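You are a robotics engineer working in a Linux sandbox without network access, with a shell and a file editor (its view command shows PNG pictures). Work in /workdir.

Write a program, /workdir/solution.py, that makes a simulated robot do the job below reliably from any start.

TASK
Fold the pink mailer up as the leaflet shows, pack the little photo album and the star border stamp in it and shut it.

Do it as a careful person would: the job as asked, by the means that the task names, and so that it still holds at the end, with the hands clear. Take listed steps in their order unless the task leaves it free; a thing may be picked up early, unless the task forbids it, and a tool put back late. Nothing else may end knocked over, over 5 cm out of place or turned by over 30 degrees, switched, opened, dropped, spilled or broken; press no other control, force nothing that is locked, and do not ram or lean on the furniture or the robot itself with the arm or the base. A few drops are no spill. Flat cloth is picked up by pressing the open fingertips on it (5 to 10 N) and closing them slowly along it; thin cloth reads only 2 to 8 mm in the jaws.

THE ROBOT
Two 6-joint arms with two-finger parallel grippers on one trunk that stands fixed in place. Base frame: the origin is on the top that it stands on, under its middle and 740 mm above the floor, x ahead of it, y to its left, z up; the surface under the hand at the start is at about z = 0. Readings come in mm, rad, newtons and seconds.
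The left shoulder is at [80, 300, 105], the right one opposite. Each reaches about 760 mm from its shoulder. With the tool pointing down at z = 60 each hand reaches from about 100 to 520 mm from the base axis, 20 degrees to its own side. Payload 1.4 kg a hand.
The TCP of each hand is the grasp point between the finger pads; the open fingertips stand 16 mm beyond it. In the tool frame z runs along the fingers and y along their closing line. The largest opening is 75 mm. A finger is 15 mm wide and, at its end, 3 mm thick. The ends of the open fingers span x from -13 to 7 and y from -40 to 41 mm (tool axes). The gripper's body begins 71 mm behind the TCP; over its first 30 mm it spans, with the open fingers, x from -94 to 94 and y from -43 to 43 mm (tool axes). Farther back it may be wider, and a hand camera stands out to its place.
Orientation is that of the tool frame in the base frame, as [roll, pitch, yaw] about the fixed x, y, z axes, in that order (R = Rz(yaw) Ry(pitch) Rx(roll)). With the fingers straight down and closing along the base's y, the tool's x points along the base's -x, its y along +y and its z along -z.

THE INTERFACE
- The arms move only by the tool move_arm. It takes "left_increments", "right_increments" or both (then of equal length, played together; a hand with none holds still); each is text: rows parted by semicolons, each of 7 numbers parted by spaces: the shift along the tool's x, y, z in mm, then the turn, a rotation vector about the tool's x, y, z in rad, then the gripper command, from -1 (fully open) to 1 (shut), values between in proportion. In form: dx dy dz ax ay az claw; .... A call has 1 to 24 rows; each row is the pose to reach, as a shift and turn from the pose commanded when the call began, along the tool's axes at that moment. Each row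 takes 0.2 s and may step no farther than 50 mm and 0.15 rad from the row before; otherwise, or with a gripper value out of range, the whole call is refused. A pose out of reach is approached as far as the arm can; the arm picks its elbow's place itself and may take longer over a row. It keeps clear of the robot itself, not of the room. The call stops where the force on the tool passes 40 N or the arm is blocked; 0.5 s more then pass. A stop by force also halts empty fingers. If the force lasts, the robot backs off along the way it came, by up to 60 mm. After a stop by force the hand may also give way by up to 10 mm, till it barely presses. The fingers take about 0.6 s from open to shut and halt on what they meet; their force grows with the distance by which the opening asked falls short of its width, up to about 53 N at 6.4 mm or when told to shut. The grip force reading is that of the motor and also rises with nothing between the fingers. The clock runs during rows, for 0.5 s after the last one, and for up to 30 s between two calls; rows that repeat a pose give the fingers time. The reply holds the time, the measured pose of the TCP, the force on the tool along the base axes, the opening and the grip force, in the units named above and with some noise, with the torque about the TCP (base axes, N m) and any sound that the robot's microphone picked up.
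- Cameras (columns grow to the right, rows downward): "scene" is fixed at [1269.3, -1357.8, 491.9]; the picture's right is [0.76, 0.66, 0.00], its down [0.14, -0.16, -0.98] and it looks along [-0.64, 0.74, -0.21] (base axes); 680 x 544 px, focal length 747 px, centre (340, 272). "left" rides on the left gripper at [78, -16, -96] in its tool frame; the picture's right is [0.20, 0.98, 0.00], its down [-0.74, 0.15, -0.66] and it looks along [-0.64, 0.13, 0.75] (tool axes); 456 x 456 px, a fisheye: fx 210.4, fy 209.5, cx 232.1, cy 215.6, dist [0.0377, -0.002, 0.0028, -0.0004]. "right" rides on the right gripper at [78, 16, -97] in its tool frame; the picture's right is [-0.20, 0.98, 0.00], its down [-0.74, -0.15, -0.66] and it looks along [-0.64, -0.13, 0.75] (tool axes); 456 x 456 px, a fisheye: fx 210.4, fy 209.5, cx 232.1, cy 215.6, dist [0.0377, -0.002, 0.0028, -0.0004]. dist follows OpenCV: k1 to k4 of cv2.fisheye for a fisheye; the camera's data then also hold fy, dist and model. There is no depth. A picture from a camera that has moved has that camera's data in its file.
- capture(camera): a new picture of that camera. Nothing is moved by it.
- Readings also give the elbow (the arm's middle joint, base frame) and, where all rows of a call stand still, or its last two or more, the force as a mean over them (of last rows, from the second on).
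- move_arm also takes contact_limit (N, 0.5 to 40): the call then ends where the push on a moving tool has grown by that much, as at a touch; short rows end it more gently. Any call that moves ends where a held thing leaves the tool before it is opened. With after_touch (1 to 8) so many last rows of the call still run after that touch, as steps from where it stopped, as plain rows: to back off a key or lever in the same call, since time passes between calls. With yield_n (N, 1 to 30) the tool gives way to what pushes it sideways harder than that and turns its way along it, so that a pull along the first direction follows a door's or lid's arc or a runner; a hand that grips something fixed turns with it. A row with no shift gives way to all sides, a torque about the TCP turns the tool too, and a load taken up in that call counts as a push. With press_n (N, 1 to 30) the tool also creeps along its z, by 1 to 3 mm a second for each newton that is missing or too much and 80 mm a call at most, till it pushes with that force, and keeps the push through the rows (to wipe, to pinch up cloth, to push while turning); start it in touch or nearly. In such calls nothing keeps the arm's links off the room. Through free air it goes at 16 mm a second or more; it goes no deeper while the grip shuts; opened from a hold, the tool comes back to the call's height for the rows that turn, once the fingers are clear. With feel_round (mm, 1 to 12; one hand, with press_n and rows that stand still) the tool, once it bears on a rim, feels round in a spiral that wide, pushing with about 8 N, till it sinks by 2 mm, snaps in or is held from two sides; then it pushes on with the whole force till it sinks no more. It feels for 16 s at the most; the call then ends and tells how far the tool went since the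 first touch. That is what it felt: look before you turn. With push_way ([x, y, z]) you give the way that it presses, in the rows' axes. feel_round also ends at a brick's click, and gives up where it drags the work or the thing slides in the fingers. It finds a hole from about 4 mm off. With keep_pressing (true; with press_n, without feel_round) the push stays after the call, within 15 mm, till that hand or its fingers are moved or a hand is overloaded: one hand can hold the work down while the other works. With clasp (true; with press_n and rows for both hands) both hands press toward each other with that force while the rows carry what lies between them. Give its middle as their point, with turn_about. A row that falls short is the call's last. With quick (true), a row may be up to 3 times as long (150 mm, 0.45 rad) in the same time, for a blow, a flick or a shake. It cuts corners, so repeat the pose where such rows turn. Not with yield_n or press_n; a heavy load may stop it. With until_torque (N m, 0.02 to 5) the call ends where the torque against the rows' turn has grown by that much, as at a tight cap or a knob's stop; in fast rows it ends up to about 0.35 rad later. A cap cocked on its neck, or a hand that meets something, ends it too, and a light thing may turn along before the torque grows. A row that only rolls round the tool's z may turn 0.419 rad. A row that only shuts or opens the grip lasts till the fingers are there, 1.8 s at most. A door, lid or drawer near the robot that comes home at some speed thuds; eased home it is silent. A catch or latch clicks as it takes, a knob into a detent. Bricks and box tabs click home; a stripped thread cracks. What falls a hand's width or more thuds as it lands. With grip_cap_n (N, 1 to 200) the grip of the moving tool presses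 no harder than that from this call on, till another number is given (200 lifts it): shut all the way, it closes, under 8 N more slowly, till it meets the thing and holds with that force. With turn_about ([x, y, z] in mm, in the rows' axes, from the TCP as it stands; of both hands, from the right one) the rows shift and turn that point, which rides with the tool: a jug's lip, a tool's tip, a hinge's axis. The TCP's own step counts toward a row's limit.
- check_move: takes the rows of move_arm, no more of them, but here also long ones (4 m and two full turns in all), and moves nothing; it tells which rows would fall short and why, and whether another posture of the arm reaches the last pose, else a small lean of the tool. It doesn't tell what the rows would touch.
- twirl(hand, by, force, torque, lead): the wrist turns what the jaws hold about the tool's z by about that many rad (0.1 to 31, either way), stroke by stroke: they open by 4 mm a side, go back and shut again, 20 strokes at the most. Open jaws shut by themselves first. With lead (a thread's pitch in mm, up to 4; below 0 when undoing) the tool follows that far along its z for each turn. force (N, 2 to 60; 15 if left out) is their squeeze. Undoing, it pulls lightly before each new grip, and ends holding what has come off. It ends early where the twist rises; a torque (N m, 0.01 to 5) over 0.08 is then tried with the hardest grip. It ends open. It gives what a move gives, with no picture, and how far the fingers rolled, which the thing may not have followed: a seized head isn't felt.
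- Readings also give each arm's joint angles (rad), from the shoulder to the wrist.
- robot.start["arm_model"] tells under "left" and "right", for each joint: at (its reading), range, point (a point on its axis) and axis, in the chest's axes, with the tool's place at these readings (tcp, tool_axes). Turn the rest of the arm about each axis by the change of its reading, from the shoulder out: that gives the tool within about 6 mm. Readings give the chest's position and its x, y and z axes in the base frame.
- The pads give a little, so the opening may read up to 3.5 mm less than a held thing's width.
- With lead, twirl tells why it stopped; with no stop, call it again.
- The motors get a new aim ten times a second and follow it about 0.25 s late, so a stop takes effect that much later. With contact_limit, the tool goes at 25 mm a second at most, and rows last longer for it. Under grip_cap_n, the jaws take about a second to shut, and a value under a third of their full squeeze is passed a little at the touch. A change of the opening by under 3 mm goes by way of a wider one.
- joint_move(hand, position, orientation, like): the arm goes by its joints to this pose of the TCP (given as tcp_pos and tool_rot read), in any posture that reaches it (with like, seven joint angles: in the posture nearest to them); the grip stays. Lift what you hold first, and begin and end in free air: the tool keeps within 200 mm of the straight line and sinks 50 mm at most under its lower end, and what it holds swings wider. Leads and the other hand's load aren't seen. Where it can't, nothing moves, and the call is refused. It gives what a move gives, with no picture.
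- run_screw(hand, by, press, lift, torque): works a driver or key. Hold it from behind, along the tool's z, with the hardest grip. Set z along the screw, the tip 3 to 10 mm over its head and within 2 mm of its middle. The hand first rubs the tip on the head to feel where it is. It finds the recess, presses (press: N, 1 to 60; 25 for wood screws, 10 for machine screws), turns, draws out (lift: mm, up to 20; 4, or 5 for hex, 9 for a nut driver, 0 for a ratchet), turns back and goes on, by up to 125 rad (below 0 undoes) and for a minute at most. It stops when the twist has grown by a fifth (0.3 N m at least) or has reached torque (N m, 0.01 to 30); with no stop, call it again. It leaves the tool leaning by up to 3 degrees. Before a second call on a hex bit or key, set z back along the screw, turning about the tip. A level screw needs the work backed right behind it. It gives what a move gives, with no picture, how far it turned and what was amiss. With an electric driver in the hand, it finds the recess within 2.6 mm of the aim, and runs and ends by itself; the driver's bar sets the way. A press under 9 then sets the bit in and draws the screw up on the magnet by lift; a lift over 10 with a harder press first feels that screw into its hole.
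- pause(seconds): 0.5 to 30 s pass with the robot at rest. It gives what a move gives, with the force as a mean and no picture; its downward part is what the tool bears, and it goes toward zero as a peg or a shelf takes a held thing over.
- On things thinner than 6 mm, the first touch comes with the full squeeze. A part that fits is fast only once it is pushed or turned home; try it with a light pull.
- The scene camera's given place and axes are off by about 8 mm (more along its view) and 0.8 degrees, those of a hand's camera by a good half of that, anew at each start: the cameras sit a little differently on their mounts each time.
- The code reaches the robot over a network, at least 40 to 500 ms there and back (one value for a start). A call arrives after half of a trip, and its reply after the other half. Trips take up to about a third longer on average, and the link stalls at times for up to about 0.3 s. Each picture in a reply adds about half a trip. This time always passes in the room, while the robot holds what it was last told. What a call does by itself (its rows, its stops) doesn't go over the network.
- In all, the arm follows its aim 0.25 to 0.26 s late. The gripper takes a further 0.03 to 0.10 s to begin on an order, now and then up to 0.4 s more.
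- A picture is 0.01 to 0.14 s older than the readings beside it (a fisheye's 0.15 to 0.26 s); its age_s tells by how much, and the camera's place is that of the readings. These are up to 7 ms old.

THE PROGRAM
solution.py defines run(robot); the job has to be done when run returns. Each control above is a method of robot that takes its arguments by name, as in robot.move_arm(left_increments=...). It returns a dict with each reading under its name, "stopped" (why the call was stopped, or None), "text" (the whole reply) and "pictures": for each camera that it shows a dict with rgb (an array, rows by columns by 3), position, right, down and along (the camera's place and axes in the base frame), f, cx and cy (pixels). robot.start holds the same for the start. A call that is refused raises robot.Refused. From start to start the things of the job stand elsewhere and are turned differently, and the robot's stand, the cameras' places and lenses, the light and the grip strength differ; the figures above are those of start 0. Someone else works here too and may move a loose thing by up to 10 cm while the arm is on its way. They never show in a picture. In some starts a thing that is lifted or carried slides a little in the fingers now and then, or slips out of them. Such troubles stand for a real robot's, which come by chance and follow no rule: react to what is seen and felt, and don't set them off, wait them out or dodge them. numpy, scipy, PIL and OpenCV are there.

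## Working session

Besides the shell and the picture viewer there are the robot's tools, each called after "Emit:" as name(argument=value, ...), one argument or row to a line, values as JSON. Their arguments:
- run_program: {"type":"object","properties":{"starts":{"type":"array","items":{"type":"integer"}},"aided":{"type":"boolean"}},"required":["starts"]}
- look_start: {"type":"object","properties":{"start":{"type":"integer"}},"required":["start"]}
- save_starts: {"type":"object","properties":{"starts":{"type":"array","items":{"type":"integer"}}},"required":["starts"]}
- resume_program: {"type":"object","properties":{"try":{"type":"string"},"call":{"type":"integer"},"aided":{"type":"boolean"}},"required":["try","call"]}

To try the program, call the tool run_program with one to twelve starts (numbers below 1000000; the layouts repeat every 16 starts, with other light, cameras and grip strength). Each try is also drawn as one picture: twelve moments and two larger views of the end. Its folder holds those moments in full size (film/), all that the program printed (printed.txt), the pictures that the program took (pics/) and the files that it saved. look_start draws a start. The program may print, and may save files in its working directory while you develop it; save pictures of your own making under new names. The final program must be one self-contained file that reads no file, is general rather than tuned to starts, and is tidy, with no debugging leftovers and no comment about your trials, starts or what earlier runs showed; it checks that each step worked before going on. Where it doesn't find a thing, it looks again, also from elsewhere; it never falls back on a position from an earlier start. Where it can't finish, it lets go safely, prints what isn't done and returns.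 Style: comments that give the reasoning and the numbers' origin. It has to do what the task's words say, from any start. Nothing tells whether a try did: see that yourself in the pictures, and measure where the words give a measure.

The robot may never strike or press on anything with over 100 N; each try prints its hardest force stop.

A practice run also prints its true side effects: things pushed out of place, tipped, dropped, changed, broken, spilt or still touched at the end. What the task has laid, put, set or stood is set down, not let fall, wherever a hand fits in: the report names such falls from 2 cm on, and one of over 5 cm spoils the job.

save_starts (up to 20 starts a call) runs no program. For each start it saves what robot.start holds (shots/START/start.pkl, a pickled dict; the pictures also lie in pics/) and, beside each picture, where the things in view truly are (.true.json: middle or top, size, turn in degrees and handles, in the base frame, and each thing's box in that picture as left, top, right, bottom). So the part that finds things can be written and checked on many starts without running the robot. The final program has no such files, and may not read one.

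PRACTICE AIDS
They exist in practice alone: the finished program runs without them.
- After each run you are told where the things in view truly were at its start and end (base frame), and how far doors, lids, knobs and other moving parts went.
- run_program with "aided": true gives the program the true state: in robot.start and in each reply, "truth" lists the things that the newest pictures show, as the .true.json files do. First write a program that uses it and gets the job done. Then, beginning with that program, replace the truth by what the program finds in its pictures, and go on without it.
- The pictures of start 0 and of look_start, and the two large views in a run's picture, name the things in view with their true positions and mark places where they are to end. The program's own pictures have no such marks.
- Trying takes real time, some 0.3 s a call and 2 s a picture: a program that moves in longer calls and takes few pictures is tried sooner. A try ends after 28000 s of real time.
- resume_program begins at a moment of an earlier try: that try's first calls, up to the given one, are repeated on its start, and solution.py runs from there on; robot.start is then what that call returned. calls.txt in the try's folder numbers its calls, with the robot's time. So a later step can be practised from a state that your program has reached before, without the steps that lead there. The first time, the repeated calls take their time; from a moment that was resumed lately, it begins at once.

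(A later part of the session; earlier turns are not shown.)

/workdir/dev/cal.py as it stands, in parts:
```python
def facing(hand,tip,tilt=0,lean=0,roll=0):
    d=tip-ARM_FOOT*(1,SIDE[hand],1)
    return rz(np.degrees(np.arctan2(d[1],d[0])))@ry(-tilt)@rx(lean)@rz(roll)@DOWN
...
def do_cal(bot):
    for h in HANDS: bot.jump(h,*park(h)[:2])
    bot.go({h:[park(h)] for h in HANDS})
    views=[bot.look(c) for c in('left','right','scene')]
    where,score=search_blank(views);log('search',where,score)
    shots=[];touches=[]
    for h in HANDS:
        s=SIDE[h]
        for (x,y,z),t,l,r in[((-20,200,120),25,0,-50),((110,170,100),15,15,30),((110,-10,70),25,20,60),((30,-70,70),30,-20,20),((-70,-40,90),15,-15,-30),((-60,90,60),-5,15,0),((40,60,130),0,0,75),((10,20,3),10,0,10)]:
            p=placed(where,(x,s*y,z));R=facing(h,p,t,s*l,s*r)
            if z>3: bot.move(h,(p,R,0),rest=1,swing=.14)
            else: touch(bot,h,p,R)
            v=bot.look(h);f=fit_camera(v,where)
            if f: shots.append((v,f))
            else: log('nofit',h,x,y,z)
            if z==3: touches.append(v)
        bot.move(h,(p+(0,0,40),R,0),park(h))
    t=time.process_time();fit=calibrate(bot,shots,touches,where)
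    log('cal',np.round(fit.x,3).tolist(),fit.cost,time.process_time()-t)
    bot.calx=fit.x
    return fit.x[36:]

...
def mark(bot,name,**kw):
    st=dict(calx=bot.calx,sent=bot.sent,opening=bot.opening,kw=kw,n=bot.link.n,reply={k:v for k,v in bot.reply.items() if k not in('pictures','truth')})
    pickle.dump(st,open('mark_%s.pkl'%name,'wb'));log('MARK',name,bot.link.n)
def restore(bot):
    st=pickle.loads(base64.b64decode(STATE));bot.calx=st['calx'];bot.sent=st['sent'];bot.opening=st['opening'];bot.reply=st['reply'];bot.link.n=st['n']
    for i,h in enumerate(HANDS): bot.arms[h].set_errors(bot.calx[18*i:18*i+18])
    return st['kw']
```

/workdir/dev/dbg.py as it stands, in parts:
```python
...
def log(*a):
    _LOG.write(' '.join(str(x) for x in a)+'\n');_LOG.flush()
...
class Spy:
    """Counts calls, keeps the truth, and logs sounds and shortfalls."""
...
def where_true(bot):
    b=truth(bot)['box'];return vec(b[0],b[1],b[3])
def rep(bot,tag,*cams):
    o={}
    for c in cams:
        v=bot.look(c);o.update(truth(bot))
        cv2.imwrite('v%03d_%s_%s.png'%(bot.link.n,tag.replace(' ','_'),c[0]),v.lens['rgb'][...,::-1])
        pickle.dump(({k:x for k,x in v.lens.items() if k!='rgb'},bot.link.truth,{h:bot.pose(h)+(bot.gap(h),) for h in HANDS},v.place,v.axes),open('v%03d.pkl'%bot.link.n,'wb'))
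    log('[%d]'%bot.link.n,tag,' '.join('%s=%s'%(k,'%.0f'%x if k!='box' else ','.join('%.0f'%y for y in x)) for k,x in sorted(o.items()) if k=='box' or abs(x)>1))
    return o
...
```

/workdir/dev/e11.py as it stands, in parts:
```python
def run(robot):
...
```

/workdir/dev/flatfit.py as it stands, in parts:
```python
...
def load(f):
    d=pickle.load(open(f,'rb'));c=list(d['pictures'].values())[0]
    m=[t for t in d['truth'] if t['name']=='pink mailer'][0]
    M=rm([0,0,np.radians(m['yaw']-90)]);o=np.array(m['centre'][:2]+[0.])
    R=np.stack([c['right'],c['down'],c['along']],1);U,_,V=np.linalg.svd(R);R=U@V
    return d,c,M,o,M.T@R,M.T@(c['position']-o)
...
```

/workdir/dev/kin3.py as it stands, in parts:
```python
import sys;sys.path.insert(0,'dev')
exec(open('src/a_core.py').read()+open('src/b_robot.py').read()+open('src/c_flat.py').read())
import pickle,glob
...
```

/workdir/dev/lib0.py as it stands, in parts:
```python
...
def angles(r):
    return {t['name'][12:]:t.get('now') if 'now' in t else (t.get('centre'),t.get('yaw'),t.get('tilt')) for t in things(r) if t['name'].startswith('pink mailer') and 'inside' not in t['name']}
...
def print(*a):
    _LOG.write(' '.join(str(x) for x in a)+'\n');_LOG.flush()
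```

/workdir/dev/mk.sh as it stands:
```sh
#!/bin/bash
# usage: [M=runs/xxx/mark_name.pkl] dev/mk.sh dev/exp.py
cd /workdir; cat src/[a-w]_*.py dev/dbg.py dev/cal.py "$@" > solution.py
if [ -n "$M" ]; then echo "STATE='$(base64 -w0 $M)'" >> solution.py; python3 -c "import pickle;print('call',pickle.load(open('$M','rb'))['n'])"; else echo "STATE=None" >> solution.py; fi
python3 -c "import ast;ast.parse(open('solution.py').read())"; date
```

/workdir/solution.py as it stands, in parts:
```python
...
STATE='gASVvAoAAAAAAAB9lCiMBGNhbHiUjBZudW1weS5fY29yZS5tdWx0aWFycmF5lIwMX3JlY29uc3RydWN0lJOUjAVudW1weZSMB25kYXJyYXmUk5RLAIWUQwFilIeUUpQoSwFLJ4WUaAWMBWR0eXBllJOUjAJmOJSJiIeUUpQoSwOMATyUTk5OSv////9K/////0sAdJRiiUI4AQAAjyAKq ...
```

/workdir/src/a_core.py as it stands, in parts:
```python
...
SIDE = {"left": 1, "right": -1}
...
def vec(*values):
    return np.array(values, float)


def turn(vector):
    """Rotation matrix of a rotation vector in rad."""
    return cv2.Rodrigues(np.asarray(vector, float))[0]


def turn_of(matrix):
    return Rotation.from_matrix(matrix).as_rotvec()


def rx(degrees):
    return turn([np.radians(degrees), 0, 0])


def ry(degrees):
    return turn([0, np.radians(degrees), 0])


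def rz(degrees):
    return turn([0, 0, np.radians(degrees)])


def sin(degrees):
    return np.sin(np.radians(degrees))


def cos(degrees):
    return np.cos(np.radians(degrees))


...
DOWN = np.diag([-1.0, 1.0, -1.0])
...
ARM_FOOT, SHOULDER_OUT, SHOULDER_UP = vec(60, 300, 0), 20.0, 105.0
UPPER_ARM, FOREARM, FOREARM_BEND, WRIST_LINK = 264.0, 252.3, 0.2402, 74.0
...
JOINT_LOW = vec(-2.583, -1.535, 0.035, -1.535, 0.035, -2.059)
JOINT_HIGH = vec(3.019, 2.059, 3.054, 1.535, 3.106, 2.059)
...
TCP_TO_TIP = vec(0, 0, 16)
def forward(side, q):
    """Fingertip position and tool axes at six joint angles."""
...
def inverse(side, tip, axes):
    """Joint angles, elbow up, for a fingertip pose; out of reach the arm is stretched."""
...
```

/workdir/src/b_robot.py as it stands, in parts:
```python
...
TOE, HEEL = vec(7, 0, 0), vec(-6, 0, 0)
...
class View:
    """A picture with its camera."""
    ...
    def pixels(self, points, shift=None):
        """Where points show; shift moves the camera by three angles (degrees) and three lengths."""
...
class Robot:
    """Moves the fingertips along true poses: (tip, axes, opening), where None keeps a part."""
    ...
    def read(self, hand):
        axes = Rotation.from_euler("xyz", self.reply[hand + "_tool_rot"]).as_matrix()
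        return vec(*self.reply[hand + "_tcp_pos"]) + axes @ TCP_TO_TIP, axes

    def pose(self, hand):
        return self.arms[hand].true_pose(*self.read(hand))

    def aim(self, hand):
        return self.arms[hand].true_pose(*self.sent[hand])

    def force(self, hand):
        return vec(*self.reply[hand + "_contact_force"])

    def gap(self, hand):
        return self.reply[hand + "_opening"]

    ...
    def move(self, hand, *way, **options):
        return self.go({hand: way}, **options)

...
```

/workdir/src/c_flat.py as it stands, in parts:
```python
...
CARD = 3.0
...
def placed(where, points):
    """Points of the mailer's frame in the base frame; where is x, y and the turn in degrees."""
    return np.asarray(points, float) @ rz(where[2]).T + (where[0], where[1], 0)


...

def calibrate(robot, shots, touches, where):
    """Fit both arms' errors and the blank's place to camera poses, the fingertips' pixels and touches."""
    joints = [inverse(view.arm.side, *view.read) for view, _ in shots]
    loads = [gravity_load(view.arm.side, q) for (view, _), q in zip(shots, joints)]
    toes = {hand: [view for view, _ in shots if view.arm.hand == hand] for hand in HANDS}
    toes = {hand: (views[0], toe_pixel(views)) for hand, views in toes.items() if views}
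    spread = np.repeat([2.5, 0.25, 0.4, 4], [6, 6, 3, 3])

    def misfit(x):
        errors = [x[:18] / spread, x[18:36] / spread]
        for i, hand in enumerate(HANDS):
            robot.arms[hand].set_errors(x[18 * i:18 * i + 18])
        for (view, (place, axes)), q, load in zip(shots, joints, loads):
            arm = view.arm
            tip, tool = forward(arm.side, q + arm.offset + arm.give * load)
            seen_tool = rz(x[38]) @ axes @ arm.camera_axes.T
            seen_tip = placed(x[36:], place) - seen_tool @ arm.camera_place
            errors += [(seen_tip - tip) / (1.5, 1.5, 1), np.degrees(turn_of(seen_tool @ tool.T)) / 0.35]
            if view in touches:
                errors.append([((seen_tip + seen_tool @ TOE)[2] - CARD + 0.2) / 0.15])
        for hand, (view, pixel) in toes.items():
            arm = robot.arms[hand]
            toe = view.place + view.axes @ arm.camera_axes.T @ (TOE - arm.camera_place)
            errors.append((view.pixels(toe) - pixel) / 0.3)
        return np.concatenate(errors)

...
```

```bash
cd /workdir; python3 - <<'E'
s=open('src/c_flat.py').read()
s=s.replace("def calibrate(robot, shots, touches, where):","def calibrate(robot, shots, touches, where, doubt=100):")
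s=s.replace("errors = [x[:18] / spread, x[18:36] / spread]","errors = [x[:18] / spread, x[18:36] / spread, (x[36:] - where) / doubt]")
open('src/c_flat.py','w').write(s)
s=open('dev/cal.py').read()
s=s.replace("fit=calibrate(bot,shots,touches,where)","fit=calibrate(bot,shots,touches,where_true(bot),.1)")
open('dev/cal.py','w').write(s)
E
cat > dev/st.py <<'E'

HOME=vec(290,0,0)
class Job:
    def __init__(s,robot):
        s.bot=Robot(Spy(robot));s.w=None;s.ang={}
    def W(s,p,R,g=None,at=vec(0,0,0),w=None):
        w=s.w if w is None else w;M=rz(w[2]);return placed(w,p)-M@R@at,M@R,g
    def local(s,h):
        p,R=s.bot.pose(h);M=rz(-s.w[2]);return M@(p-(s.w[0],s.w[1],0)),M@R
    def see(s,tag,*cams,keep=False):
        o=rep(s.bot,tag,*cams);s.ang.update(o)
        if not keep: s.w=where_true(s.bot)
        return o
    def st(s,h,tag=''):
        M=rz(-s.w[2]);log('   ',tag,h[0],s.local(h)[0],'err',M@(s.bot.pose(h)[0]-s.bot.aim(h)[0]),'rot',M@np.degrees(turn_of(s.bot.pose(h)[1]@s.bot.aim(h)[1].T)),'F',M@s.bot.force(h),'gap',s.bot.gap(h))
def along_x(h): return rz(-90*SIDE[h])@DOWN
def pad(h,g): return vec(0,-SIDE[h]*g/2,0)   # pad on the -x side
def s_cal(J): J.w=do_cal(J.bot)
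def s_front(J,h='right'):
    bot=J.bot;Y=40*SIDE[h];R0=along_x(h);I=pad(h,75);W=J.W
    for k in range(6):
        bot.move(h,W((49,Y,60),R0,75,I));a=J.see('look',h).get('F',0)
        if a>28: break
        R=ry(2.5)@R0;z=-7
        bot.move(h,W((49,Y,9),R,75,I),W((49,Y,z),R,75,I),step=10);J.st(h)
        bot.move(h,(None,None,50),rest=1,grip_cap_n=14);J.st(h)
        T=(6,12,20) if a<4 else (10,20,30,40,50,58)
        bot.move(h,*[W((49-5*sin(t),Y,z-8*sin(t)**2),ry(-t)@R0,45,I) for t in T],swing=.1);J.st(h);J.see('rolled',h,keep=True)
        bot.move(h,W((49,Y,5),ry(-T[-1])@R0,75,I),W((44,Y,30),ry(-T[-1]*.8)@R0,75,I))
    bot.move(h,W((53,Y,8),R0,75,I),W((53,Y,-1),R0,75,I),*[W((54,Y,-1),R0,g,pad(h,g)) for g in(55,45,35,25,15,8)],step=10,grip_cap_n=200)
    bot.move(h,W((56.5,Y,38),R0,8),(None,None,0),rest=2);J.st(h);J.see('gripped',h)
def s_carry(J,h='right'):
    bot=J.bot;p,R=J.local(h)
    bot.move(h,J.W(p+(0,0,6),R),J.W(p+(0,0,6),R,w=HOME),J.W(p+(0,0,-2),R,w=HOME),step=15,swing=.06);J.see('carried',h,'scene');J.st(h)
def s_over(J,h='right'):
    bot=J.bot;p,R=J.local(h);H=vec(56.5,0,1.5)
    def P(t,dz=-3): return J.W(H+ry(-t)@(p-H)+(0,0,dz),ry(-t)@R)
    bot.move(h,*[P(t) for t in(0,15,30,45,55)]);J.st(h);J.see('55',h,keep=True)
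    for t in(62,68,74):
        bot.move(h,P(t));J.st(h);o=J.see(str(t),h,keep=True)
        if o.get('F',0)>155: break
    J.see('sc','scene',keep=True)
    bot.move(h,*[P(t) for t in(55,45,30,15,0)]);J.st(h);J.see('back',h)
    bot.move(h,(None,None,50),rest=2);J.see('free',h,'scene')
def stages(robot,*fs):
    J=Job(robot)
    if STATE: J.__dict__.update(restore(J.bot))
    for f in fs:
        log('==',f.__name__);f(J);mark(J.bot,f.__name__[2:],**{k:v for k,v in J.__dict__.items() if k!='bot'})
E
cat > dev/r.sh <<'E'
#!/bin/bash
# usage: dev/r.sh RUNNO:mark|- stage stage ...
cd /workdir; m=$1; shift
echo "def run(robot): stages(robot,$(for s in "$@"; do printf 's_%s,' $s; done))" > /tmp/run.py
if [ "$m" = "-" ]; then dev/mk.sh dev/st.py /tmp/run.py; else M=$(ls runs/${m%:*}*/mark_${m#*:}.pkl) dev/mk.sh dev/st.py /tmp/run.py; fi
E
cat > dev/l.sh <<'E'
#!/bin/bash
cd /workdir; d=$(ls -d runs/* | tail -1); echo $d; grep -v "stops so far" $d/log.txt | cut -c1-${1:-190}; tail -4 $d/printed.txt
E
chmod +x dev/*.sh; dev/r.sh - cal front carry over
```

```text
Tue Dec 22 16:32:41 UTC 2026
```

Emit:
run_program(
  starts=[11],
  aided=true,
)

```text
start 11: the program ran to its end; ended at 135 s after 94 calls; force stops 1, the hardest at 40 N; side effects: none; picture: runs/021_start11/film.png
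truly, at the start (base frame, mm): pink mailer middle [224.0, -24.0, 2.0], turned 68.0 degrees; little photo album middle [201.0, -413.0, 10.0], turned 134.0 degrees; pink mailer inside top [220.0, -22.0, 3.0], turned 68.0 degrees; star border stamp middle [283.0, 299.0, 11.0], turned 151.0 degrees; pink mailer right inner wall middle [295.0, 151.0, 2.0], turned to 0.0 degrees (shut 90.0, open 0.0); pink mailer right wall top middle [282.0, 120.0, 2.0], turned to 0.0 degrees (shut 90.0, open 0.0); pink mailer right outer wall middle [269.0, 87.0, 2.0], turned to -0.0 degrees (shut 90.0, open 0.0); pink mailer right front ear middle [345.0, 45.0, 2.0], turned to -0.0 degrees (shut 90.0, open 0.0); pink mailer right back ear middle [185.0, 111.0, 2.0], turned to 0.0 degrees (shut 90.0, open 0.0); pink mailer left inner wall middle [152.0, -199.0, 2.0], turned to 0.0 degrees (shut 90.0, open 0.0); pink mailer left wall top middle [165.0, -167.0, 2.0], turned to 0.0 degrees (shut 90.0, open 0.0); pink mailer left front ear middle [262.0, -158.0, 2.0], turned to -0.0 degrees (shut 90.0, open 0.0); pink mailer right lid wing middle [100.0, 135.0, 2.0], turned to 0.0 degrees (shut 90.0, open 0.0); pink mailer left outer wall middle [178.0, -135.0, 2.0], turned to -0.0 degrees (shut 90.0, open 0.0); pink mailer front wall middle [305.0, -57.0, 2.0], turned to 0.0 degrees (shut 90.0, open 0.0); pink mailer back wall middle [142.0, 10.0, 2.0], turned to -0.0 degrees (shut 90.0, open 0.0)
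truly, at the end (base frame, mm): pink mailer middle [290.0, 5.0, 2.0], turned 90.0 degrees; little photo album middle [201.0, -413.0, 10.0], turned 134.0 degrees; pink mailer inside top [286.0, 5.0, 3.0], turned 90.0 degrees; star border stamp middle [283.0, 299.0, 11.0], turned 151.0 degrees; pink mailer front wall middle [350.0, 5.0, 33.0], turned to 84.0 degrees (shut 90.0, open 0.0); pink mailer left front ear middle [359.0, -103.0, 31.0], turned to -22.4 degrees (shut 90.0, open 0.0); pink mailer left outer wall middle [290.0, -115.0, 2.0], turned to 0.1 degrees (shut 90.0, open 0.0); pink mailer left wall top middle [290.0, -150.0, 2.0], turned to -0.1 degrees (shut 90.0, open 0.0); pink mailer right front ear middle [360.0, 113.0, 31.0], turned to -22.4 degrees (shut 90.0, open 0.0); pink mailer back wall middle [202.0, 6.0, 2.0], turned to -0.1 degrees (shut 90.0, open 0.0); pink mailer left back ear middle [203.0, -104.0, 2.0], turned to 0.5 degrees (shut 90.0, open 0.0); pink mailer left inner wall middle [290.0, -184.0, 2.0], turned to -0.0 degrees (shut 90.0, open 0.0); pink mailer right outer wall middle [291.0, 125.0, 2.0], turned to 0.0 degrees (shut 90.0, open 0.0); pink mailer right inner wall middle [291.0, 194.0, 2.0], turned to 0.0 degrees (shut 90.0, open 0.0); pink mailer right wall top middle [291.0, 160.0, 2.0], turned to -0.0 degrees (shut 90.0, open 0.0); pink mailer right back ear middle [204.0, 116.0, 2.0], turned to 0.3 degrees (shut 90.0, open 0.0)
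truly, parts that move: pink mailer right inner wall turns from 90 (shut) to 0 (open) degrees: 0 at the start, -0.1 to 0 on the way, 0 at the end; pink mailer right wall top turns from 90 (shut) to 0 (open) degrees: 0 at the start, -0.1 to 0 on the way, -0 at the end; pink mailer right outer wall turns from 90 (shut) to 0 (open) degrees: -0 at the start, -0 to 2.3 on the way, 0 at the end; pink mailer right front ear turns from 90 (shut) to 0 (open) degrees: -0 at the start, -49.3 to -0 on the way, -22.4 at the end; pink mailer right back ear turns from 90 (shut) to 0 (open) degrees: 0 at the start, 0 to 0.3 on the way, 0.3 at the end; pink mailer left inner wall turns from 90 (shut) to 0 (open) degrees: 0 at the start, 0 to 0 on the way, -0 at the end; pink mailer left wall top turns from 90 (shut) to 0 (open) degrees: 0 at the start, -0.1 to 0 on the way, -0.1 at the end; pink mailer left front ear turns from 90 (shut) to 0 (open) degrees: -0 at the start, -49.3 to -0 on the way, -22.4 at the end
```

```bash
cd /workdir; dev/l.sh
```

```text
runs/021_start11
== s_cal
search [240. -40. -21.] 0.68208224
cal [-0.197, -0.003, -0.152, 0.582, 1.056, 1.262, -0.0, 0.056, 0.03, 0.191, 0.023, 0.0, -0.102, 0.185, -0.042, 0.837, -3.214, 3.509, -1.392, 1.665, -1.209, 1.904, -0.025, -4.507, -0.0, -0.06
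MARK cal 51
== s_front
[53] look box=224,-24,2,-22,0
     r [ 86.7 -40.9  -1.4] err [ 0.2 -0.8  7.2] rot [-0.  -0.3 -0.4] F [-1.8 -0.3 18.9] gap 74.9
     r [ 86.  -41.2  -1.2] err [-0.4 -1.2  7.5] rot [-0.  -0.2 -0.2] F [ 1.   2.6 19.9] gap 67.0
     r [ 82.5 -40.6  12.1] err [-0.1 -0.6  7.2] rot [-0.2 -0.2  0.1] F [-2.6  2.1 18.4] gap 54.9
[57] rolled F=5 box=226,-25,2,-22,0
[60] look F=5 box=226,-25,2,-22,0
     r [ 87.2 -40.7  -1.2] err [ 0.8 -0.7  7.5] rot [-0.3 -0.4 -0.2] F [ 0.1  3.  19.6] gap 74.9
     r [ 87.  -40.8  -1.1] err [ 0.5 -0.7  7.6] rot [-0.1 -0.2 -0.2] F [ 0.7  2.2 17.6] gap 66.6
     r [ 68.1 -40.5  24.5] err [ 3.4 -0.5  5.5] rot [-1.  -1.2  0.5] F [ 2.8 -1.7  2.1] gap 45.0
[64] rolled F=14 box=230,-28,2,-22,0
[67] look F=14 box=227,-27,2,-22,0
     r [ 86.9 -40.5  -0.7] err [ 0.4 -0.5  7.9] rot [-0.1 -0.4 -0.1] F [-0.1  3.9 16.8] gap 74.7
     r [ 87.2 -40.3  -1. ] err [ 0.7 -0.3  7.8] rot [ 0.1 -0.1  0.1] F [ 1.1  1.9 17.9] gap 63.7
     r [ 70.8 -39.8  31. ] err [ 6.1  0.2 12. ] rot [-1.  -3.1  1. ] F [-0.8 -0.2  8.1] gap 54.6
[71] rolled F=78 box=231,-31,2,-20,0
[74] look F=38 box=229,-30,2,-20,0
   [75] stopped in row 10 (right hand): the force on the tool passed its limit at 40 N (the readings are from after the stop); the commanded pose is now the measured one
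     r [ 56.7 -39.8  35.5] err [ 0.2  0.2 -2.5] rot [-0.1  0.2  0.4] F [ 0.8  1.3 -1.4] gap 1.9
[77] gripped B=6 F=79 box=230,-32,17,-19,10
MARK front 77
== s_carry
[80] carried B=6 F=78 box=286,4,17,0,11
     r [ 56.7 -41.5  35.2] err [-1.7  1.7  1.7] rot [-0.   0.1 -0.3] F [-0.4  0.1  1.6] gap 1.9
MARK carry 80
== s_over
     r [ 30.4 -41.2  18.4] err [1.4 0.4 0.5] rot [-0.3 -0.5  0.3] F [-0.6 -0.5  3.6] gap 2.1
[82] 55 B=5 F=139 box=271,0,6,1,5 fe+=-4 fe-=-4
     r [ 29.7 -41.   20. ] err [2.8 0.5 5.6] rot [-0.4 -1.3 -0. ] F [-1.  -3.6 10.6] gap 2.7
[84] 62 B=6 F=144 box=271,1,8,2,6 fe+=-13 fe-=-13
     r [ 29.3 -41.1  21.2] err [ 4.   0.4 10. ] rot [-0.2 -2.6 -0.8] F [ 0.5 -2.8 10.8] gap 2.7
[86] 68 B=8 F=150 box=272,2,9,1,8 fe+=-37 fe-=-37 out+=1 out-=1
     r [ 28.  -42.3  28.1] err [ 3.8 -0.7 20.2] rot [-0.  -4.2 -1.9] F [-5.5 -6.9 26.2] gap 2.5
[88] 74 B=13 F=152 box=273,1,14,0,13 fe+=-49 fe-=-49 out+=2 out-=2
[89] sc B=13 F=152 box=273,1,14,0,13 fe+=-49 fe-=-49 out+=2 out-=2
     r [ 59.5 -40.6  31.9] err [ 2.8  0.9 -0.3] rot [-0.3 -0.7  0. ] F [-1.8 -2.5 -0.6] gap 2.1
[91] back B=3 F=84 box=290,5,18,0,6 fe+=-22 fe-=-22
[94] free F=84 box=290,5,2,0,0 fe+=-22 fe-=-22
MARK over 94
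```

```bash
cd /workdir; python3 - <<'E'
s=open('dev/st.py').read()
a=s.index("        bot.move(h,W((49,Y,5),ry(-T[-1])");b=s.index("def stages")
s=s[:a]+'''        if J.ang['F']>60: bot.link.pause(seconds=8)
        bot.move(h,W((49,Y,5),ry(-T[-1])@R0,75,I),W((44,Y,30),ry(-T[-1]*.8)@R0,75,I))
    bot.move(h,W((53,Y,8),R0,75,I),W((53,Y,-1),R0,75,I),*[W((54,Y,-1),R0,g,pad(h,g)) for g in range(65,-1,-5)],step=10,rest=2,grip_cap_n=20);J.st(h)
    bot.move(h,(None,None,0),rest=1,grip_cap_n=200);J.st(h);J.see('gripped',h)
def carry(J,h,w):
    bot=J.bot;p,R=J.local(h)
    bot.move(h,J.W(p+(0,0,6),R),J.W(p+(0,0,6),R,w=w),J.W(p+(0,0,-2),R,w=w),step=15,swing=.06);J.see('carried',h,'scene');J.st(h)
def s_carry(J,h='right'): carry(J,h,HOME)
def s_over(J,h='right'):
    bot=J.bot;p,R=J.local(h);H=vec(56.5,0,1.5)
    def P(t): return J.W(H+ry(-t)@(p-H)+(-8*sin(t),0,-3-12*sin(t)**2),ry(-t)@R)
    bot.move(h,*[P(t) for t in(0,15,30,45,50)]);J.st(h);J.see('50',h,keep=True)
    for t in(55,59,63,67):
        bot.move(h,P(t));J.st(h);o=J.see(str(t),h,keep=True)
        if o.get('F',0)>144: break
    J.see('sc','scene',keep=True);bot.link.pause(seconds=25)
    bot.move(h,*[P(t) for t in(55,45,30,15,0)]);J.st(h);J.see('back',h)
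    bot.move(h,(None,None,40),rest=2);J.see('free',h);bot.move(h,(None,None,0),rest=2);J.see('again',h)
def s_back(J,h='right',o='left'):
    bot=J.bot;carry(J,h,vec(380,-20,10));p,R=J.local(h);H=vec(56.5,0,1.5);W=J.W
    RL=ry(-32)@rx(-25)@along_x(o)
    bot.move(o,W((-85,60,50),RL,0,TOE),W((-76,60,8),RL,0,TOE));bot.move(o,W((-78,60,-6),RL,0,TOE),step=5);J.st(o)
    def P(th,c=0,dz=0):
        t=np.interp(th,(0,90,145),(0,20,62));q=vec(-56.5,0,1.5+dz)+(113-c)*vec(cos(th),0,sin(th))
        return W(q+ry(-t)@(p-H),ry(-t)@R)
    bot.move(h,*[P(t) for t in range(0,61,10)],step=15);J.st(h);J.see('60',h,'scene',keep=True)
    bot.move(h,P(70),P(80,2),P(90,4),step=15);J.st(h);J.st(o);J.see('90',h,'scene',keep=True)
    bot.move(o,W((-100,80,40),RL,0,TOE),W((-100,230,120),facing(o,vec(280,210,0)),0))
    J.see('left','scene',keep=True)
    bot.move(h,*[P(t,0,-4) for t in range(100,131,10)],step=15);J.st(h);J.see('130',h,'scene',keep=True)
    for t in (140,145,149,153):
        bot.move(h,P(t,0,-4),step=15);J.st(h)
        if J.see(str(t),o,'scene',keep=True).get('B',0)>144: break
    bot.link.pause(seconds=25)
    bot.move(h,*[P(t) for t in range(140,-1,-10)],step=20);J.st(h);J.see('down',h,'scene')
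    carry(J,h,HOME)
    bot.move(h,(None,None,60),rest=2);J.see('free',h,o,'scene')
'''+s[b:]
open('dev/st.py','w').write(s)
E
dev/r.sh 021:cal front carry over back
```

```text
call 51
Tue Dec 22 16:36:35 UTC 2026
```

Emit:
resume_program(
  try="021_start11",
  call=51,
  aided=true,
)

```text
start 11: the program ran to its end; ended at 230 s after 87 calls; force stops 5, the hardest at 49 N; side effects: none; picture: runs/022_start11/film.png
truly, at the start (base frame, mm): pink mailer middle [224.0, -24.0, 2.0], turned 68.0 degrees; little photo album middle [201.0, -413.0, 10.0], turned 134.0 degrees; pink mailer inside top [220.0, -22.0, 3.0], turned 68.0 degrees; star border stamp middle [283.0, 299.0, 11.0], turned 151.0 degrees; pink mailer right inner wall middle [295.0, 151.0, 2.0], turned to 0.0 degrees (shut 90.0, open 0.0); pink mailer right wall top middle [282.0, 120.0, 2.0], turned to 0.0 degrees (shut 90.0, open 0.0); pink mailer right outer wall middle [269.0, 87.0, 2.0], turned to -0.0 degrees (shut 90.0, open 0.0); pink mailer right front ear middle [345.0, 45.0, 2.0], turned to -0.0 degrees (shut 90.0, open 0.0); pink mailer right back ear middle [185.0, 111.0, 2.0], turned to 0.0 degrees (shut 90.0, open 0.0); pink mailer left inner wall middle [152.0, -199.0, 2.0], turned to 0.0 degrees (shut 90.0, open 0.0); pink mailer left wall top middle [165.0, -167.0, 2.0], turned to 0.0 degrees (shut 90.0, open 0.0); pink mailer left front ear middle [262.0, -158.0, 2.0], turned to -0.0 degrees (shut 90.0, open 0.0); pink mailer right lid wing middle [100.0, 135.0, 2.0], turned to 0.0 degrees (shut 90.0, open 0.0); pink mailer left outer wall middle [178.0, -135.0, 2.0], turned to -0.0 degrees (shut 90.0, open 0.0); pink mailer front wall middle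 [305.0, -57.0, 2.0], turned to 0.0 degrees (shut 90.0, open 0.0); pink mailer back wall middle [142.0, 10.0, 2.0], turned to -0.0 degrees (shut 90.0, open 0.0)
truly, at the end (base frame, mm): pink mailer middle [288.0, -36.0, 28.0], turned 98.0 degrees; little photo album middle [201.0, -413.0, 10.0], turned 134.0 degrees; pink mailer inside top [283.0, -36.0, 28.0], turned 98.0 degrees; star border stamp middle [283.0, 299.0, 11.0], turned 151.0 degrees; pink mailer front wall middle [332.0, -29.0, 85.0], turned to 71.6 degrees (shut 90.0, open 0.0); pink mailer right wall top middle [266.0, 118.0, 28.0], turned to -0.1 degrees (shut 90.0, open 0.0); pink mailer right outer wall middle [271.0, 83.0, 28.0], turned to 0.1 degrees (shut 90.0, open 0.0); pink mailer right front ear middle [318.0, 80.0, 84.0], turned to -1.0 degrees (shut 90.0, open 0.0); pink mailer right inner wall middle [262.0, 152.0, 28.0], turned to -0.1 degrees (shut 90.0, open 0.0); pink mailer left front ear middle [348.0, -138.0, 85.0], turned to -1.0 degrees (shut 90.0, open 0.0); pink mailer right back ear middle [193.0, 62.0, 2.0], turned to 0.2 degrees (shut 90.0, open 0.0); pink mailer left outer wall middle [304.0, -154.0, 28.0], turned to -0.3 degrees (shut 90.0, open 0.0); pink mailer left wall top middle [309.0, -189.0, 28.0], turned to -0.1 degrees (shut 90.0, open 0.0); pink mailer back wall middle [207.0, -47.0, 2.0], turned to 27.8 degrees (shut 90.0, open 0.0); pink mailer right lid wing middle [107.0, 41.0, 2.0], turned to 0.1 degrees (shut 90.0, open 0.0); pink mailer left back ear middle [223.0, -155.0, 3.0], turned to 0.9 degrees (shut 90.0, open 0.0)
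truly, parts that move: pink mailer right inner wall turns from 90 (shut) to 0 (open) degrees: 0 at the start, -0.1 to 0 on the way, -0.1 at the end; pink mailer right wall top turns from 90 (shut) to 0 (open) degrees: 0 at the start, -0.1 to 0 on the way, -0.1 at the end; pink mailer right outer wall turns from 90 (shut) to 0 (open) degrees: -0 at the start, -0 to 3 on the way, 0.1 at the end; pink mailer right front ear turns from 90 (shut) to 0 (open) degrees: -0 at the start, -11.1 to -0 on the way, -1 at the end; pink mailer right back ear turns from 90 (shut) to 0 (open) degrees: 0 at the start, 0 to 0.2 on the way, 0.2 at the end; pink mailer left inner wall turns from 90 (shut) to 0 (open) degrees: 0 at the start, -0.1 to 0 on the way, -0 at the end; pink mailer left wall top turns from 90 (shut) to 0 (open) degrees: 0 at the start, -0.1 to 0 on the way, -0.1 at the end; pink mailer left front ear turns from 90 (shut) to 0 (open) degrees: -0 at the start, -11.1 to -0 on the way, -1 at the end
```

```bash
cd /workdir; dev/l.sh
```

```text
runs/022_start11
== s_front
[53] look box=224,-24,2,-22,0
     r [ 86.8 -40.6  -1.1] err [ 0.3 -0.5  7.6] rot [ 0.1 -0.3 -0.2] F [ 0.6  3.1 19.4] gap 75.1
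     r [ 86.  -40.9  -1.3] err [-0.4 -0.9  7.5] rot [ 0.3 -0.2 -0.2] F [ 1.8  3.8 21.2] gap 67.7
     r [ 82.  -40.4  11.4] err [-0.6 -0.4  6.6] rot [-0.1 -0.1  0.4] F [-5.6  2.8 20.5] gap 52.0
[57] rolled F=5 box=227,-25,2,-22,0
[60] look F=5 box=227,-26,2,-22,0
     r [ 87.1 -40.7  -1.3] err [ 0.6 -0.7  7.4] rot [ 0.1 -0.3 -0.4] F [-1.1  2.2 19.3] gap 74.8
     r [ 86.5 -40.7  -1.3] err [ 0.1 -0.7  7.5] rot [ 0.1 -0.3 -0.2] F [ 0.4  2.8 18.2] gap 66.9
     r [ 68.  -40.7  24.9] err [ 3.3 -0.6  5.9] rot [-0.8 -1.2  0.6] F [-1.5 -0.1  2.8] gap 45.7
[64] rolled F=11 box=230,-28,2,-22,0
[67] look F=11 box=228,-27,2,-22,0
     r [ 86.7 -40.8  -1.2] err [ 0.2 -0.8  7.4] rot [-0.1 -0.4 -0.3] F [ 0.4  0.6 16.5] gap 75.0
     r [ 86.6 -40.9  -1.4] err [ 0.2 -0.9  7.4] rot [-0.  -0.2 -0. ] F [ 1.1  2.5 17.6] gap 65.3
     r [ 71.5 -40.2  33.8] err [ 6.9 -0.2 14.8] rot [-1.7 -3.9  1.3] F [-1.1  2.7  7.8] gap 51.2
[71] rolled F=76 box=233,-31,2,-20,0
[75] look F=43 box=232,-31,2,-19,0
     r [ 59.9 -38.4   1.9] err [5.9 1.6 3. ] rot [ 0.3 -1.4  0.3] F [2.4 1.  9.4] gap 17.5
     r [ 53.7 -38.9   1.5] err [-0.2  1.1  2.6] rot [ 0.3 -0.  -0.2] F [-1.  -0.7  6.8] gap 2.0
[78] gripped F=90 box=231,-31,2,-19,0
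MARK front 78
== s_carry
[81] carried F=89 box=285,2,2,0,0
     r [ 56.6 -40.8   1.5] err [-3.1 -0.3  2.1] rot [ 0.2  0.4 -0.5] F [1.  2.7 4.4] gap 1.9
MARK carry 81
== s_over
   [82] stopped in row 11 (right hand): the force on the tool passed its limit at 41 N (the readings are from after the stop); the commanded pose is now the measured one
     r [ 51.3 -36.7  20.3] err [0. 0. 0.] rot [0. 0. 0.] F [-4.6  2.1 20.2] gap 3.6
[83] 50 B=8 F=124 box=282,3,10,3,9
   [84] stopped in row 2 (right hand): the force on the tool passed its limit at 42 N (the readings are from after the stop); the commanded pose is now the measured one
     r [ 52.3 -34.   28.5] err [0. 0. 0.] rot [0. 0. 0.] F [-5.3  0.  20.5] gap 3.7
[85] 55 B=13 F=128 box=285,5,14,3,13 fe+=-1 fe-=-1 out+=1 out-=1
     r [ 52.6 -36.7   6.8] err [ 2.9  4.2 17.1] rot [-1.5 -2.3  1. ] F [-8.4  5.7 34.6] gap 5.5
[87] 59 B=4 F=141 box=286,5,6,3,4 fe+=-11 fe-=-11 out+=1 out-=1
   [88] stopped in row 1 (right hand): the force on the tool passed its limit at 44 N (the readings are from after the stop); the commanded pose is now the measured one
     r [ 58.1 -31.3  29.7] err [0. 0. 0.] rot [0. 0. 0.] F [-7.4 -0.4 26.4] gap 4.0
[89] 63 B=15 F=136 box=293,9,16,3,15 fe+=-5 fe-=-5 out+=2 out-=3
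   [90] stopped in row 2 (right hand): the force on the tool passed its limit at 49 N (the readings are from after the stop); the commanded pose is now the measured one
     r [ 61.8 -28.9  49.2] err [0. 0. 0.] rot [0. 0. 0.] F [-6.2 -1.  26.7] gap 3.4
[91] 67 B=26 F=134 box=303,12,26,2,26 fe+=-4 fe-=-4 out+=3 out-=3
[92] sc B=26 F=134 box=303,12,26,2,26 fe+=-4 fe-=-4 out+=3 out-=3
   [94] stopped in row 14 (right hand): the force on the tool passed its limit at 41 N (the readings are from after the stop); the commanded pose is now the measured one
     r [ 80.6 -29.4   2.6] err [0. 0. 0.] rot [0. 0. 0.] F [ 0.4  1.5 17.9] gap 1.9
[95] back B=8 F=95 box=307,9,2,5,0 fe+=-1 fe-=-1
[97] free B=8 F=80 box=304,9,2,5,0 fe+=-1 fe-=-1
[99] again B=8 F=95 box=305,8,2,5,0 fe+=-1 fe-=-1
MARK over 99
== s_back
[102] carried B=8 F=103 box=372,-15,3,9,12 fe+=-1 fe-=-1
     r [ 55.1 -45.   -9.7] err [-9.   1.8 -8.5] rot [ 1.1  2.4 -0.4] F [0.2 2.  4. ] gap 1.9
     l [-62.1  40.1  15.8] err [ 17.5 -13.5  19.3] rot [-4.  -4.5  1.5] F [ 0.6  0.2 10. ] gap 0.0
     r [ 11.3 -46.7  82.4] err [10.1 -1.7 -5.7] rot [-0.6 -1.4 -1. ] F [6.3 3.3 1.1] gap 2.0
[107] 60 B=44 F=63 box=347,-25,41,8,44 fe+=-1 fe-=-1
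   [108] right hand out of reach, approached as far as the arm can: row 6 (row 6: the arm would meet the other arm; short by 7.0 mm and 0.017 rad)
     r [-25.  -44.8 105.8] err [0. 0. 0.] rot [0. 0. 0.] F [6.7 2.9 6.6] gap 2.0
     l [-70.   41.9   8.2] err [  9.6 -11.8  11.7] rot [-2.8 -2.6  0.3] F [-3.9  1.8  9. ] gap 0.0
[110] 90 B=65 F=52 box=330,-27,53,7,65 fe+=-1 fe-=-1 out+=2
   [111] left hand out of reach, approached as far as the arm can: row 7 (row 7: the arm would meet the other arm; short by 6.0 mm and 0.052 rad)
[112] left B=34 F=71 box=284,-38,53,8,39 fe+=-1 fe-=-1
   [113] right hand out of reach, approached as far as the arm can: row 1 (row 1: the arm would meet the other arm; short by 12.0 mm and 0.017 rad)
     r [-49.5 -47.6  92.7] err [0. 0. 0.] rot [0. 0. 0.] F [ 1.1 -0.1  0.4] gap 2.0
[115] 130 B=34 F=71 box=284,-38,53,8,39 fe+=-1 fe-=-1
   [116] right hand out of reach, approached as far as the arm can: row 1 (row 1: the arm would meet the other arm; short by 18.0 mm and 0.122 rad)
     r [-49.5 -47.6  92.6] err [0. 0. 0.] rot [0. 0. 0.] F [1.  1.7 0.3] gap 2.0
[118] 140 B=34 F=71 box=283,-38,53,8,39 fe+=-1 fe-=-1
   [119] right hand out of reach, approached as far as the arm can: row 1 (row 1: the arm would meet the other arm; short by 16.0 mm and 0.105 rad)
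     r [-49.6 -47.5  92.6] err [0. 0. 0.] rot [0. 0. 0.] F [ 0.5 -0.2 -0.4] gap 2.0
[121] 145 B=34 F=71 box=283,-38,53,8,39 fe+=-1 fe-=-1
   [122] right hand out of reach, approached as far as the arm can: row 1 (row 1: the arm would meet the other arm; short by 17.0 mm and 0.105 rad)
     r [-49.6 -47.6  92.6] err [0. 0. 0.] rot [0. 0. 0.] F [0.2 0.8 0.7] gap 2.0
[124] 149 B=34 F=71 box=283,-38,53,8,39 fe+=-1 fe-=-1
   [125] right hand out of reach, approached as far as the arm can: row 1 (row 1: the arm would meet the other arm; short by 16.0 mm and 0.087 rad)
     r [-49.6 -47.6  92.5] err [0. 0. 0.] rot [0. 0. 0.] F [ 1.5 -0.4  0.2] gap 2.0
[127] 153 B=34 F=71 box=283,-38,53,8,39 fe+=-1 fe-=-1
   [129] right hand out of reach, approached as far as the arm can: row 1 (row 1: the arm would meet the other arm; short by 18.0 mm and 0.122 rad)
     r [-49.8 -47.6  92.5] err [0. 0. 0.] rot [0. 0. 0.] F [ 0.   0.2 -0.3] gap 2.0
[131] down B=34 F=71 box=283,-38,53,8,39
   [132] right hand out of reach, approached as far as the arm can: row 2 (row 2: the arm would meet the other arm; short by 9.0 mm and 0.035 rad)
[134] carried B=32 F=70 box=283,-37,59,8,39
     r [ 42.1 -37.7  98.4] err [0. 0. 0.] rot [0. 0. 0.] F [-0.6 -1.2 -0.4] gap 2.0
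[138] free B=28 F=72 box=288,-36,28,8,28
MARK back 138
```

```bash
cd /workdir; cat > src/d_box.py <<'E'


# ---------------------------------------------------------------- the folding mailer

def mirrored(half):
    return half + [(x, -y) for x, y in half[::-1]]


# Each panel: its parent, a point on its crease, the way from the crease into the panel, and its
# corners in the flat blank's frame. The creases lie in the middle of the card's thickness.
PANELS = {
    "base": (None, None, None, mirrored([(56.5, 88.2), (-56.5, 88.2)])),
    "front": ("base", (56.5, 0), (1, 0), mirrored([(118.8, 85), (56.5, 85)])),
    "back": ("base", (-56.5, 0), (-1, 0), mirrored([(-56.5, 85), (-119, 85)])),
    "lid": ("back", (-119, 0), (-1, 0), mirrored([(-119, 77.2), (-229, 77.2)])),
    "flap": ("lid", (-229, 0), (-1, 0), mirrored([(-229, 71), (-267, 70.5), (-281, 64), (-286, 50)])),
}
for _side in (1, -1):
    for _name, _parent, _corners in (
            ("front ear", "front", [(117, 85), (115.5, 112.5), (102, 137), (60.5, 137), (60.5, 85)]),
            ("back ear", "back", [(-60.5, 85), (-60.5, 137), (-102, 137), (-115.5, 112.5), (-117, 85)]),
            ("outer", "base", [(58.1, 88.2), (58.1, 151.3), (-58.1, 151.3), (-58.1, 88.2)]),
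            ("top", ("outer", _side), [(54.1, 151.3), (54.1, 158.1), (-54.1, 158.1), (-54.1, 151.3)]),
            ("inner", ("top", _side), [(54, 158.1), (51.4, 220.4), (-51.4, 220.4), (-54, 158.1)]),
            ("wing", "lid", [(-122, 77.2), (-128.6, 95.5), (-139.6, 109), (-153.5, 120.6), (-168.5, 130.4),
                             (-206.4, 130.4), (-223.3, 77.2)])):
        PANELS[_name, _side] = (_parent, (0, _side * _corners[0][1]), (0, _side),
                                [(x, _side * y) for x, y in _corners[::_side]])


def panel_frames(angles):
    """For each panel the turn and shift that take points of the flat blank to their folded place."""
    frames = {"base": (np.eye(3), np.zeros(3))}
    for name, (parent, point, way, _) in PANELS.items():
        if parent:
            axes, origin = frames[parent]
            fold, pivot = turn(np.radians(angles.get(name, 0)) * vec(way[1], -way[0], 0)), vec(*point, CARD / 2)
            frames[name] = axes @ fold, origin + axes @ (pivot - fold @ pivot)
    return frames
E
cat > dev/geo.py <<'E'
import glob,itertools,pickle,json
for f in sorted(glob.glob('/workdir/src/[a-w]_*.py')): exec(open(f).read())
from scipy.spatial import ConvexHull
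np.set_printoptions(precision=1,suppress=True,linewidth=200)
def box(x,y,z): return np.array(list(itertools.product(x,y,z)),float)
def cyl(a,b,r,n=10):
    a,b=vec(*a),vec(*b);d=(b-a)/np.linalg.norm(b-a);u=np.cross(d,(.3,.5,.81));u/=np.linalg.norm(u);v=np.cross(d,u)
    return np.array([p+r*(u*np.cos(t)+v*np.sin(t)) for p in(a,b) for t in np.arange(n)*2*np.pi/n])
def shapes(hand,tip,R,g):
    s=SIDE[hand];S={}
    for k in(1,-1):
        f=np.vstack([box((-6,7),(0,2.5),[0]),box((-34,7),(0,8),[-28]),box((-55,7),(0,17),[-51]),box((-55,7),(0,22),[-64])])
        S['fin%+d'%k]=(f+(0,g/2,0))*(1,k,1)
        S['arm%+d'%k]=(np.vstack([box((-55,0),(0,10),[-51]),box((-97,0),(0,10),[-64])])+(0,g/2,0))*(1,k,1)
    S['body']=box((-97,25),(-47,47),(-64,-110))
    S['motor']=cyl((-44,0,-110),(-44,0,-215),32)
    S['j5']=cyl((-44,0,-182),(-44,0,-183),32)
    S['stalk']=cyl((-15,0,-122),(78,-16*s,-117),5)
    S['cam']=box((68,94),(-16*s-13,-16*s+13),(-105,-130))
    S={k:v@R.T+tip for k,v in S.items()}
    q=inverse(s,tip,R);pl=turn([0,0,-s*q[0]]);sl=vec(q[1],q[1]+q[2]-FOREARM_BEND,q[1]+q[2]+q[3]);P=[ARM_FOOT*(1,s,1)+pl@vec(20,0,105)]
    for l,a in zip((UPPER_ARM,FOREARM,WRIST_LINK),sl): P.append(P[-1]+pl@vec(l*np.sin(a),0,l*np.cos(a)))
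    out=pl@vec(-np.cos(sl[2]),0,np.sin(sl[2]))
    S['j5']=cyl(P[3]+30*out,P[3]+90*out,31)
    S['j4']=cyl(P[2]-35*pl[:,1],P[2]+35*pl[:,1],32)
    up=pl@vec(-np.cos(sl[1]+FOREARM_BEND),0,np.sin(sl[1]+FOREARM_BEND))
    S['fore']=cyl(P[1]+60*up,P[2],30);S['upper']=cyl(P[0],P[1],35)
    return S
def slabs(where,ang):
    o={}
    for n,(A,b) in panel_frames(ang).items():
        c=np.array([(x,y,z) for z in(0,3) for x,y in PANELS[n][3]]);o[n]=placed(where,c@A.T+b)
    return o
from scipy.optimize import nnls
def dist(A,B):
    """Distance of two convex hulls; negative depth where they overlap."""
    ca,cb=A.mean(0),B.mean(0);lo=np.linalg.norm(ca-cb)-np.linalg.norm(A-ca,axis=1).max()-np.linalg.norm(B-cb,axis=1).max()
    if lo>40: return lo
    M=np.zeros((5,len(A)+len(B)));M[:3]=np.vstack([A-ca,-(B-ca)]).T;M[3,:len(A)]=1e4;M[4,len(A):]=1e4
    d=nnls(M,vec(0,0,0,1e4,1e4))[1]
    if d>.02: return d
    return ConvexHull((A[:,None]-B[None]).reshape(-1,3)).equations[:,3].max()
def margin(hand,tip,R):
    q=inverse(SIDE[hand],tip,R);m=np.degrees(np.minimum(q-JOINT_LOW,JOINT_HIGH-q))
    if np.linalg.norm(forward(SIDE[hand],q)[0]-tip)>1: return -99,0
    return m.min(),m.argmin()+1
def nm(n): return n if isinstance(n,str) else n[0].replace('front ','f').replace('back ','b')+'+-'[n[1]<0]
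def report(where,ang,poses,lim=8,tag=''):
    B=slabs(where,ang);SS={h:shapes(h,*p) for h,p in poses.items()};o=[]
    for h,S in SS.items():
        m,j=margin(h,*poses[h][:2])
        if m<8: o.append('%s J%d %.0f'%(h[0],j,m))
        for k,v in S.items():
            if v[:,2].min()<lim and not k.startswith('fin'): o.append('%s.%s/table %.0f'%(h[0],k,v[:,2].min()))
            for n,b in B.items():
                d=dist(v,b)
                if d<lim: o.append('%s.%s/%s %.0f'%(h[0],k,nm(n),d))
    if len(SS)==2:
        d,a,b=min((dist(u,v),a,b) for a,u in SS['left'].items() for b,v in SS['right'].items())
        w=np.linalg.norm(np.subtract(*[p[0]-p[1]@vec(44,0,167) for p in poses.values()]))
        o.append('| arms %s/%s %.0f wr %.0f'%(a,b,d,w))
    print(tag,' '.join(o))
def along_x(h): return rz(-90*SIDE[h])@DOWN
def Wp(w,p,R,g=0,at=vec(0,0,0)): M=rz(w[2]);return placed(w,p)-M@R@at,M@R,g
def overlay(im,view,S,col,sc=1):
    for v in S.values():
        p=view.pixels(v)*sc+(sc-1)/2
        if abs(p).max()<5000: cv2.polylines(im,[cv2.convexHull(np.round(p).astype(np.int32))],True,col,1,cv2.LINE_AA)
E
cat > /tmp/a.py <<'E'
exec(open('dev/geo.py').read())
out=[]
for n,h in((12,'right'),(2,'right'),(11,'left'),(10,'right'),(15,'left'),(0,'right')):
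    st=pickle.load(open('shots/%d/start.pkl'%n,'rb'));v=View(st['pictures']['scene'])
    R=Rotation.from_euler('xyz',st[h+'_tool_rot']).as_matrix();tip=vec(*st[h+'_tcp_pos'])+R@TCP_TO_TIP
    a=v.pixels(tip);b=v.pixels(tip+(0,0,270));sc=min(3.5,450/np.linalg.norm(a-b)) if n!=15 else 2
    im=cv2.resize((255*(st['pictures']['scene']['rgb'][...,::-1]/255.)**.45).astype('u1'),None,fx=sc,fy=sc,interpolation=cv2.INTER_CUBIC)
    overlay(im,v,shapes(h,tip,R,75),(0,255,255),sc)
    c=(v.pixels(tip+R@vec(-30,0,-130))*sc).astype(int);im=cv2.copyMakeBorder(im,400,400,400,400,0);out.append(im[c[1]+130:c[1]+670,c[0]+130:c[0]+670])
cv2.imwrite('m.png',np.vstack([np.hstack(out[:3]),np.hstack(out[3:])]))
E
python3 /tmp/a.py
```

```text
(no output)
```

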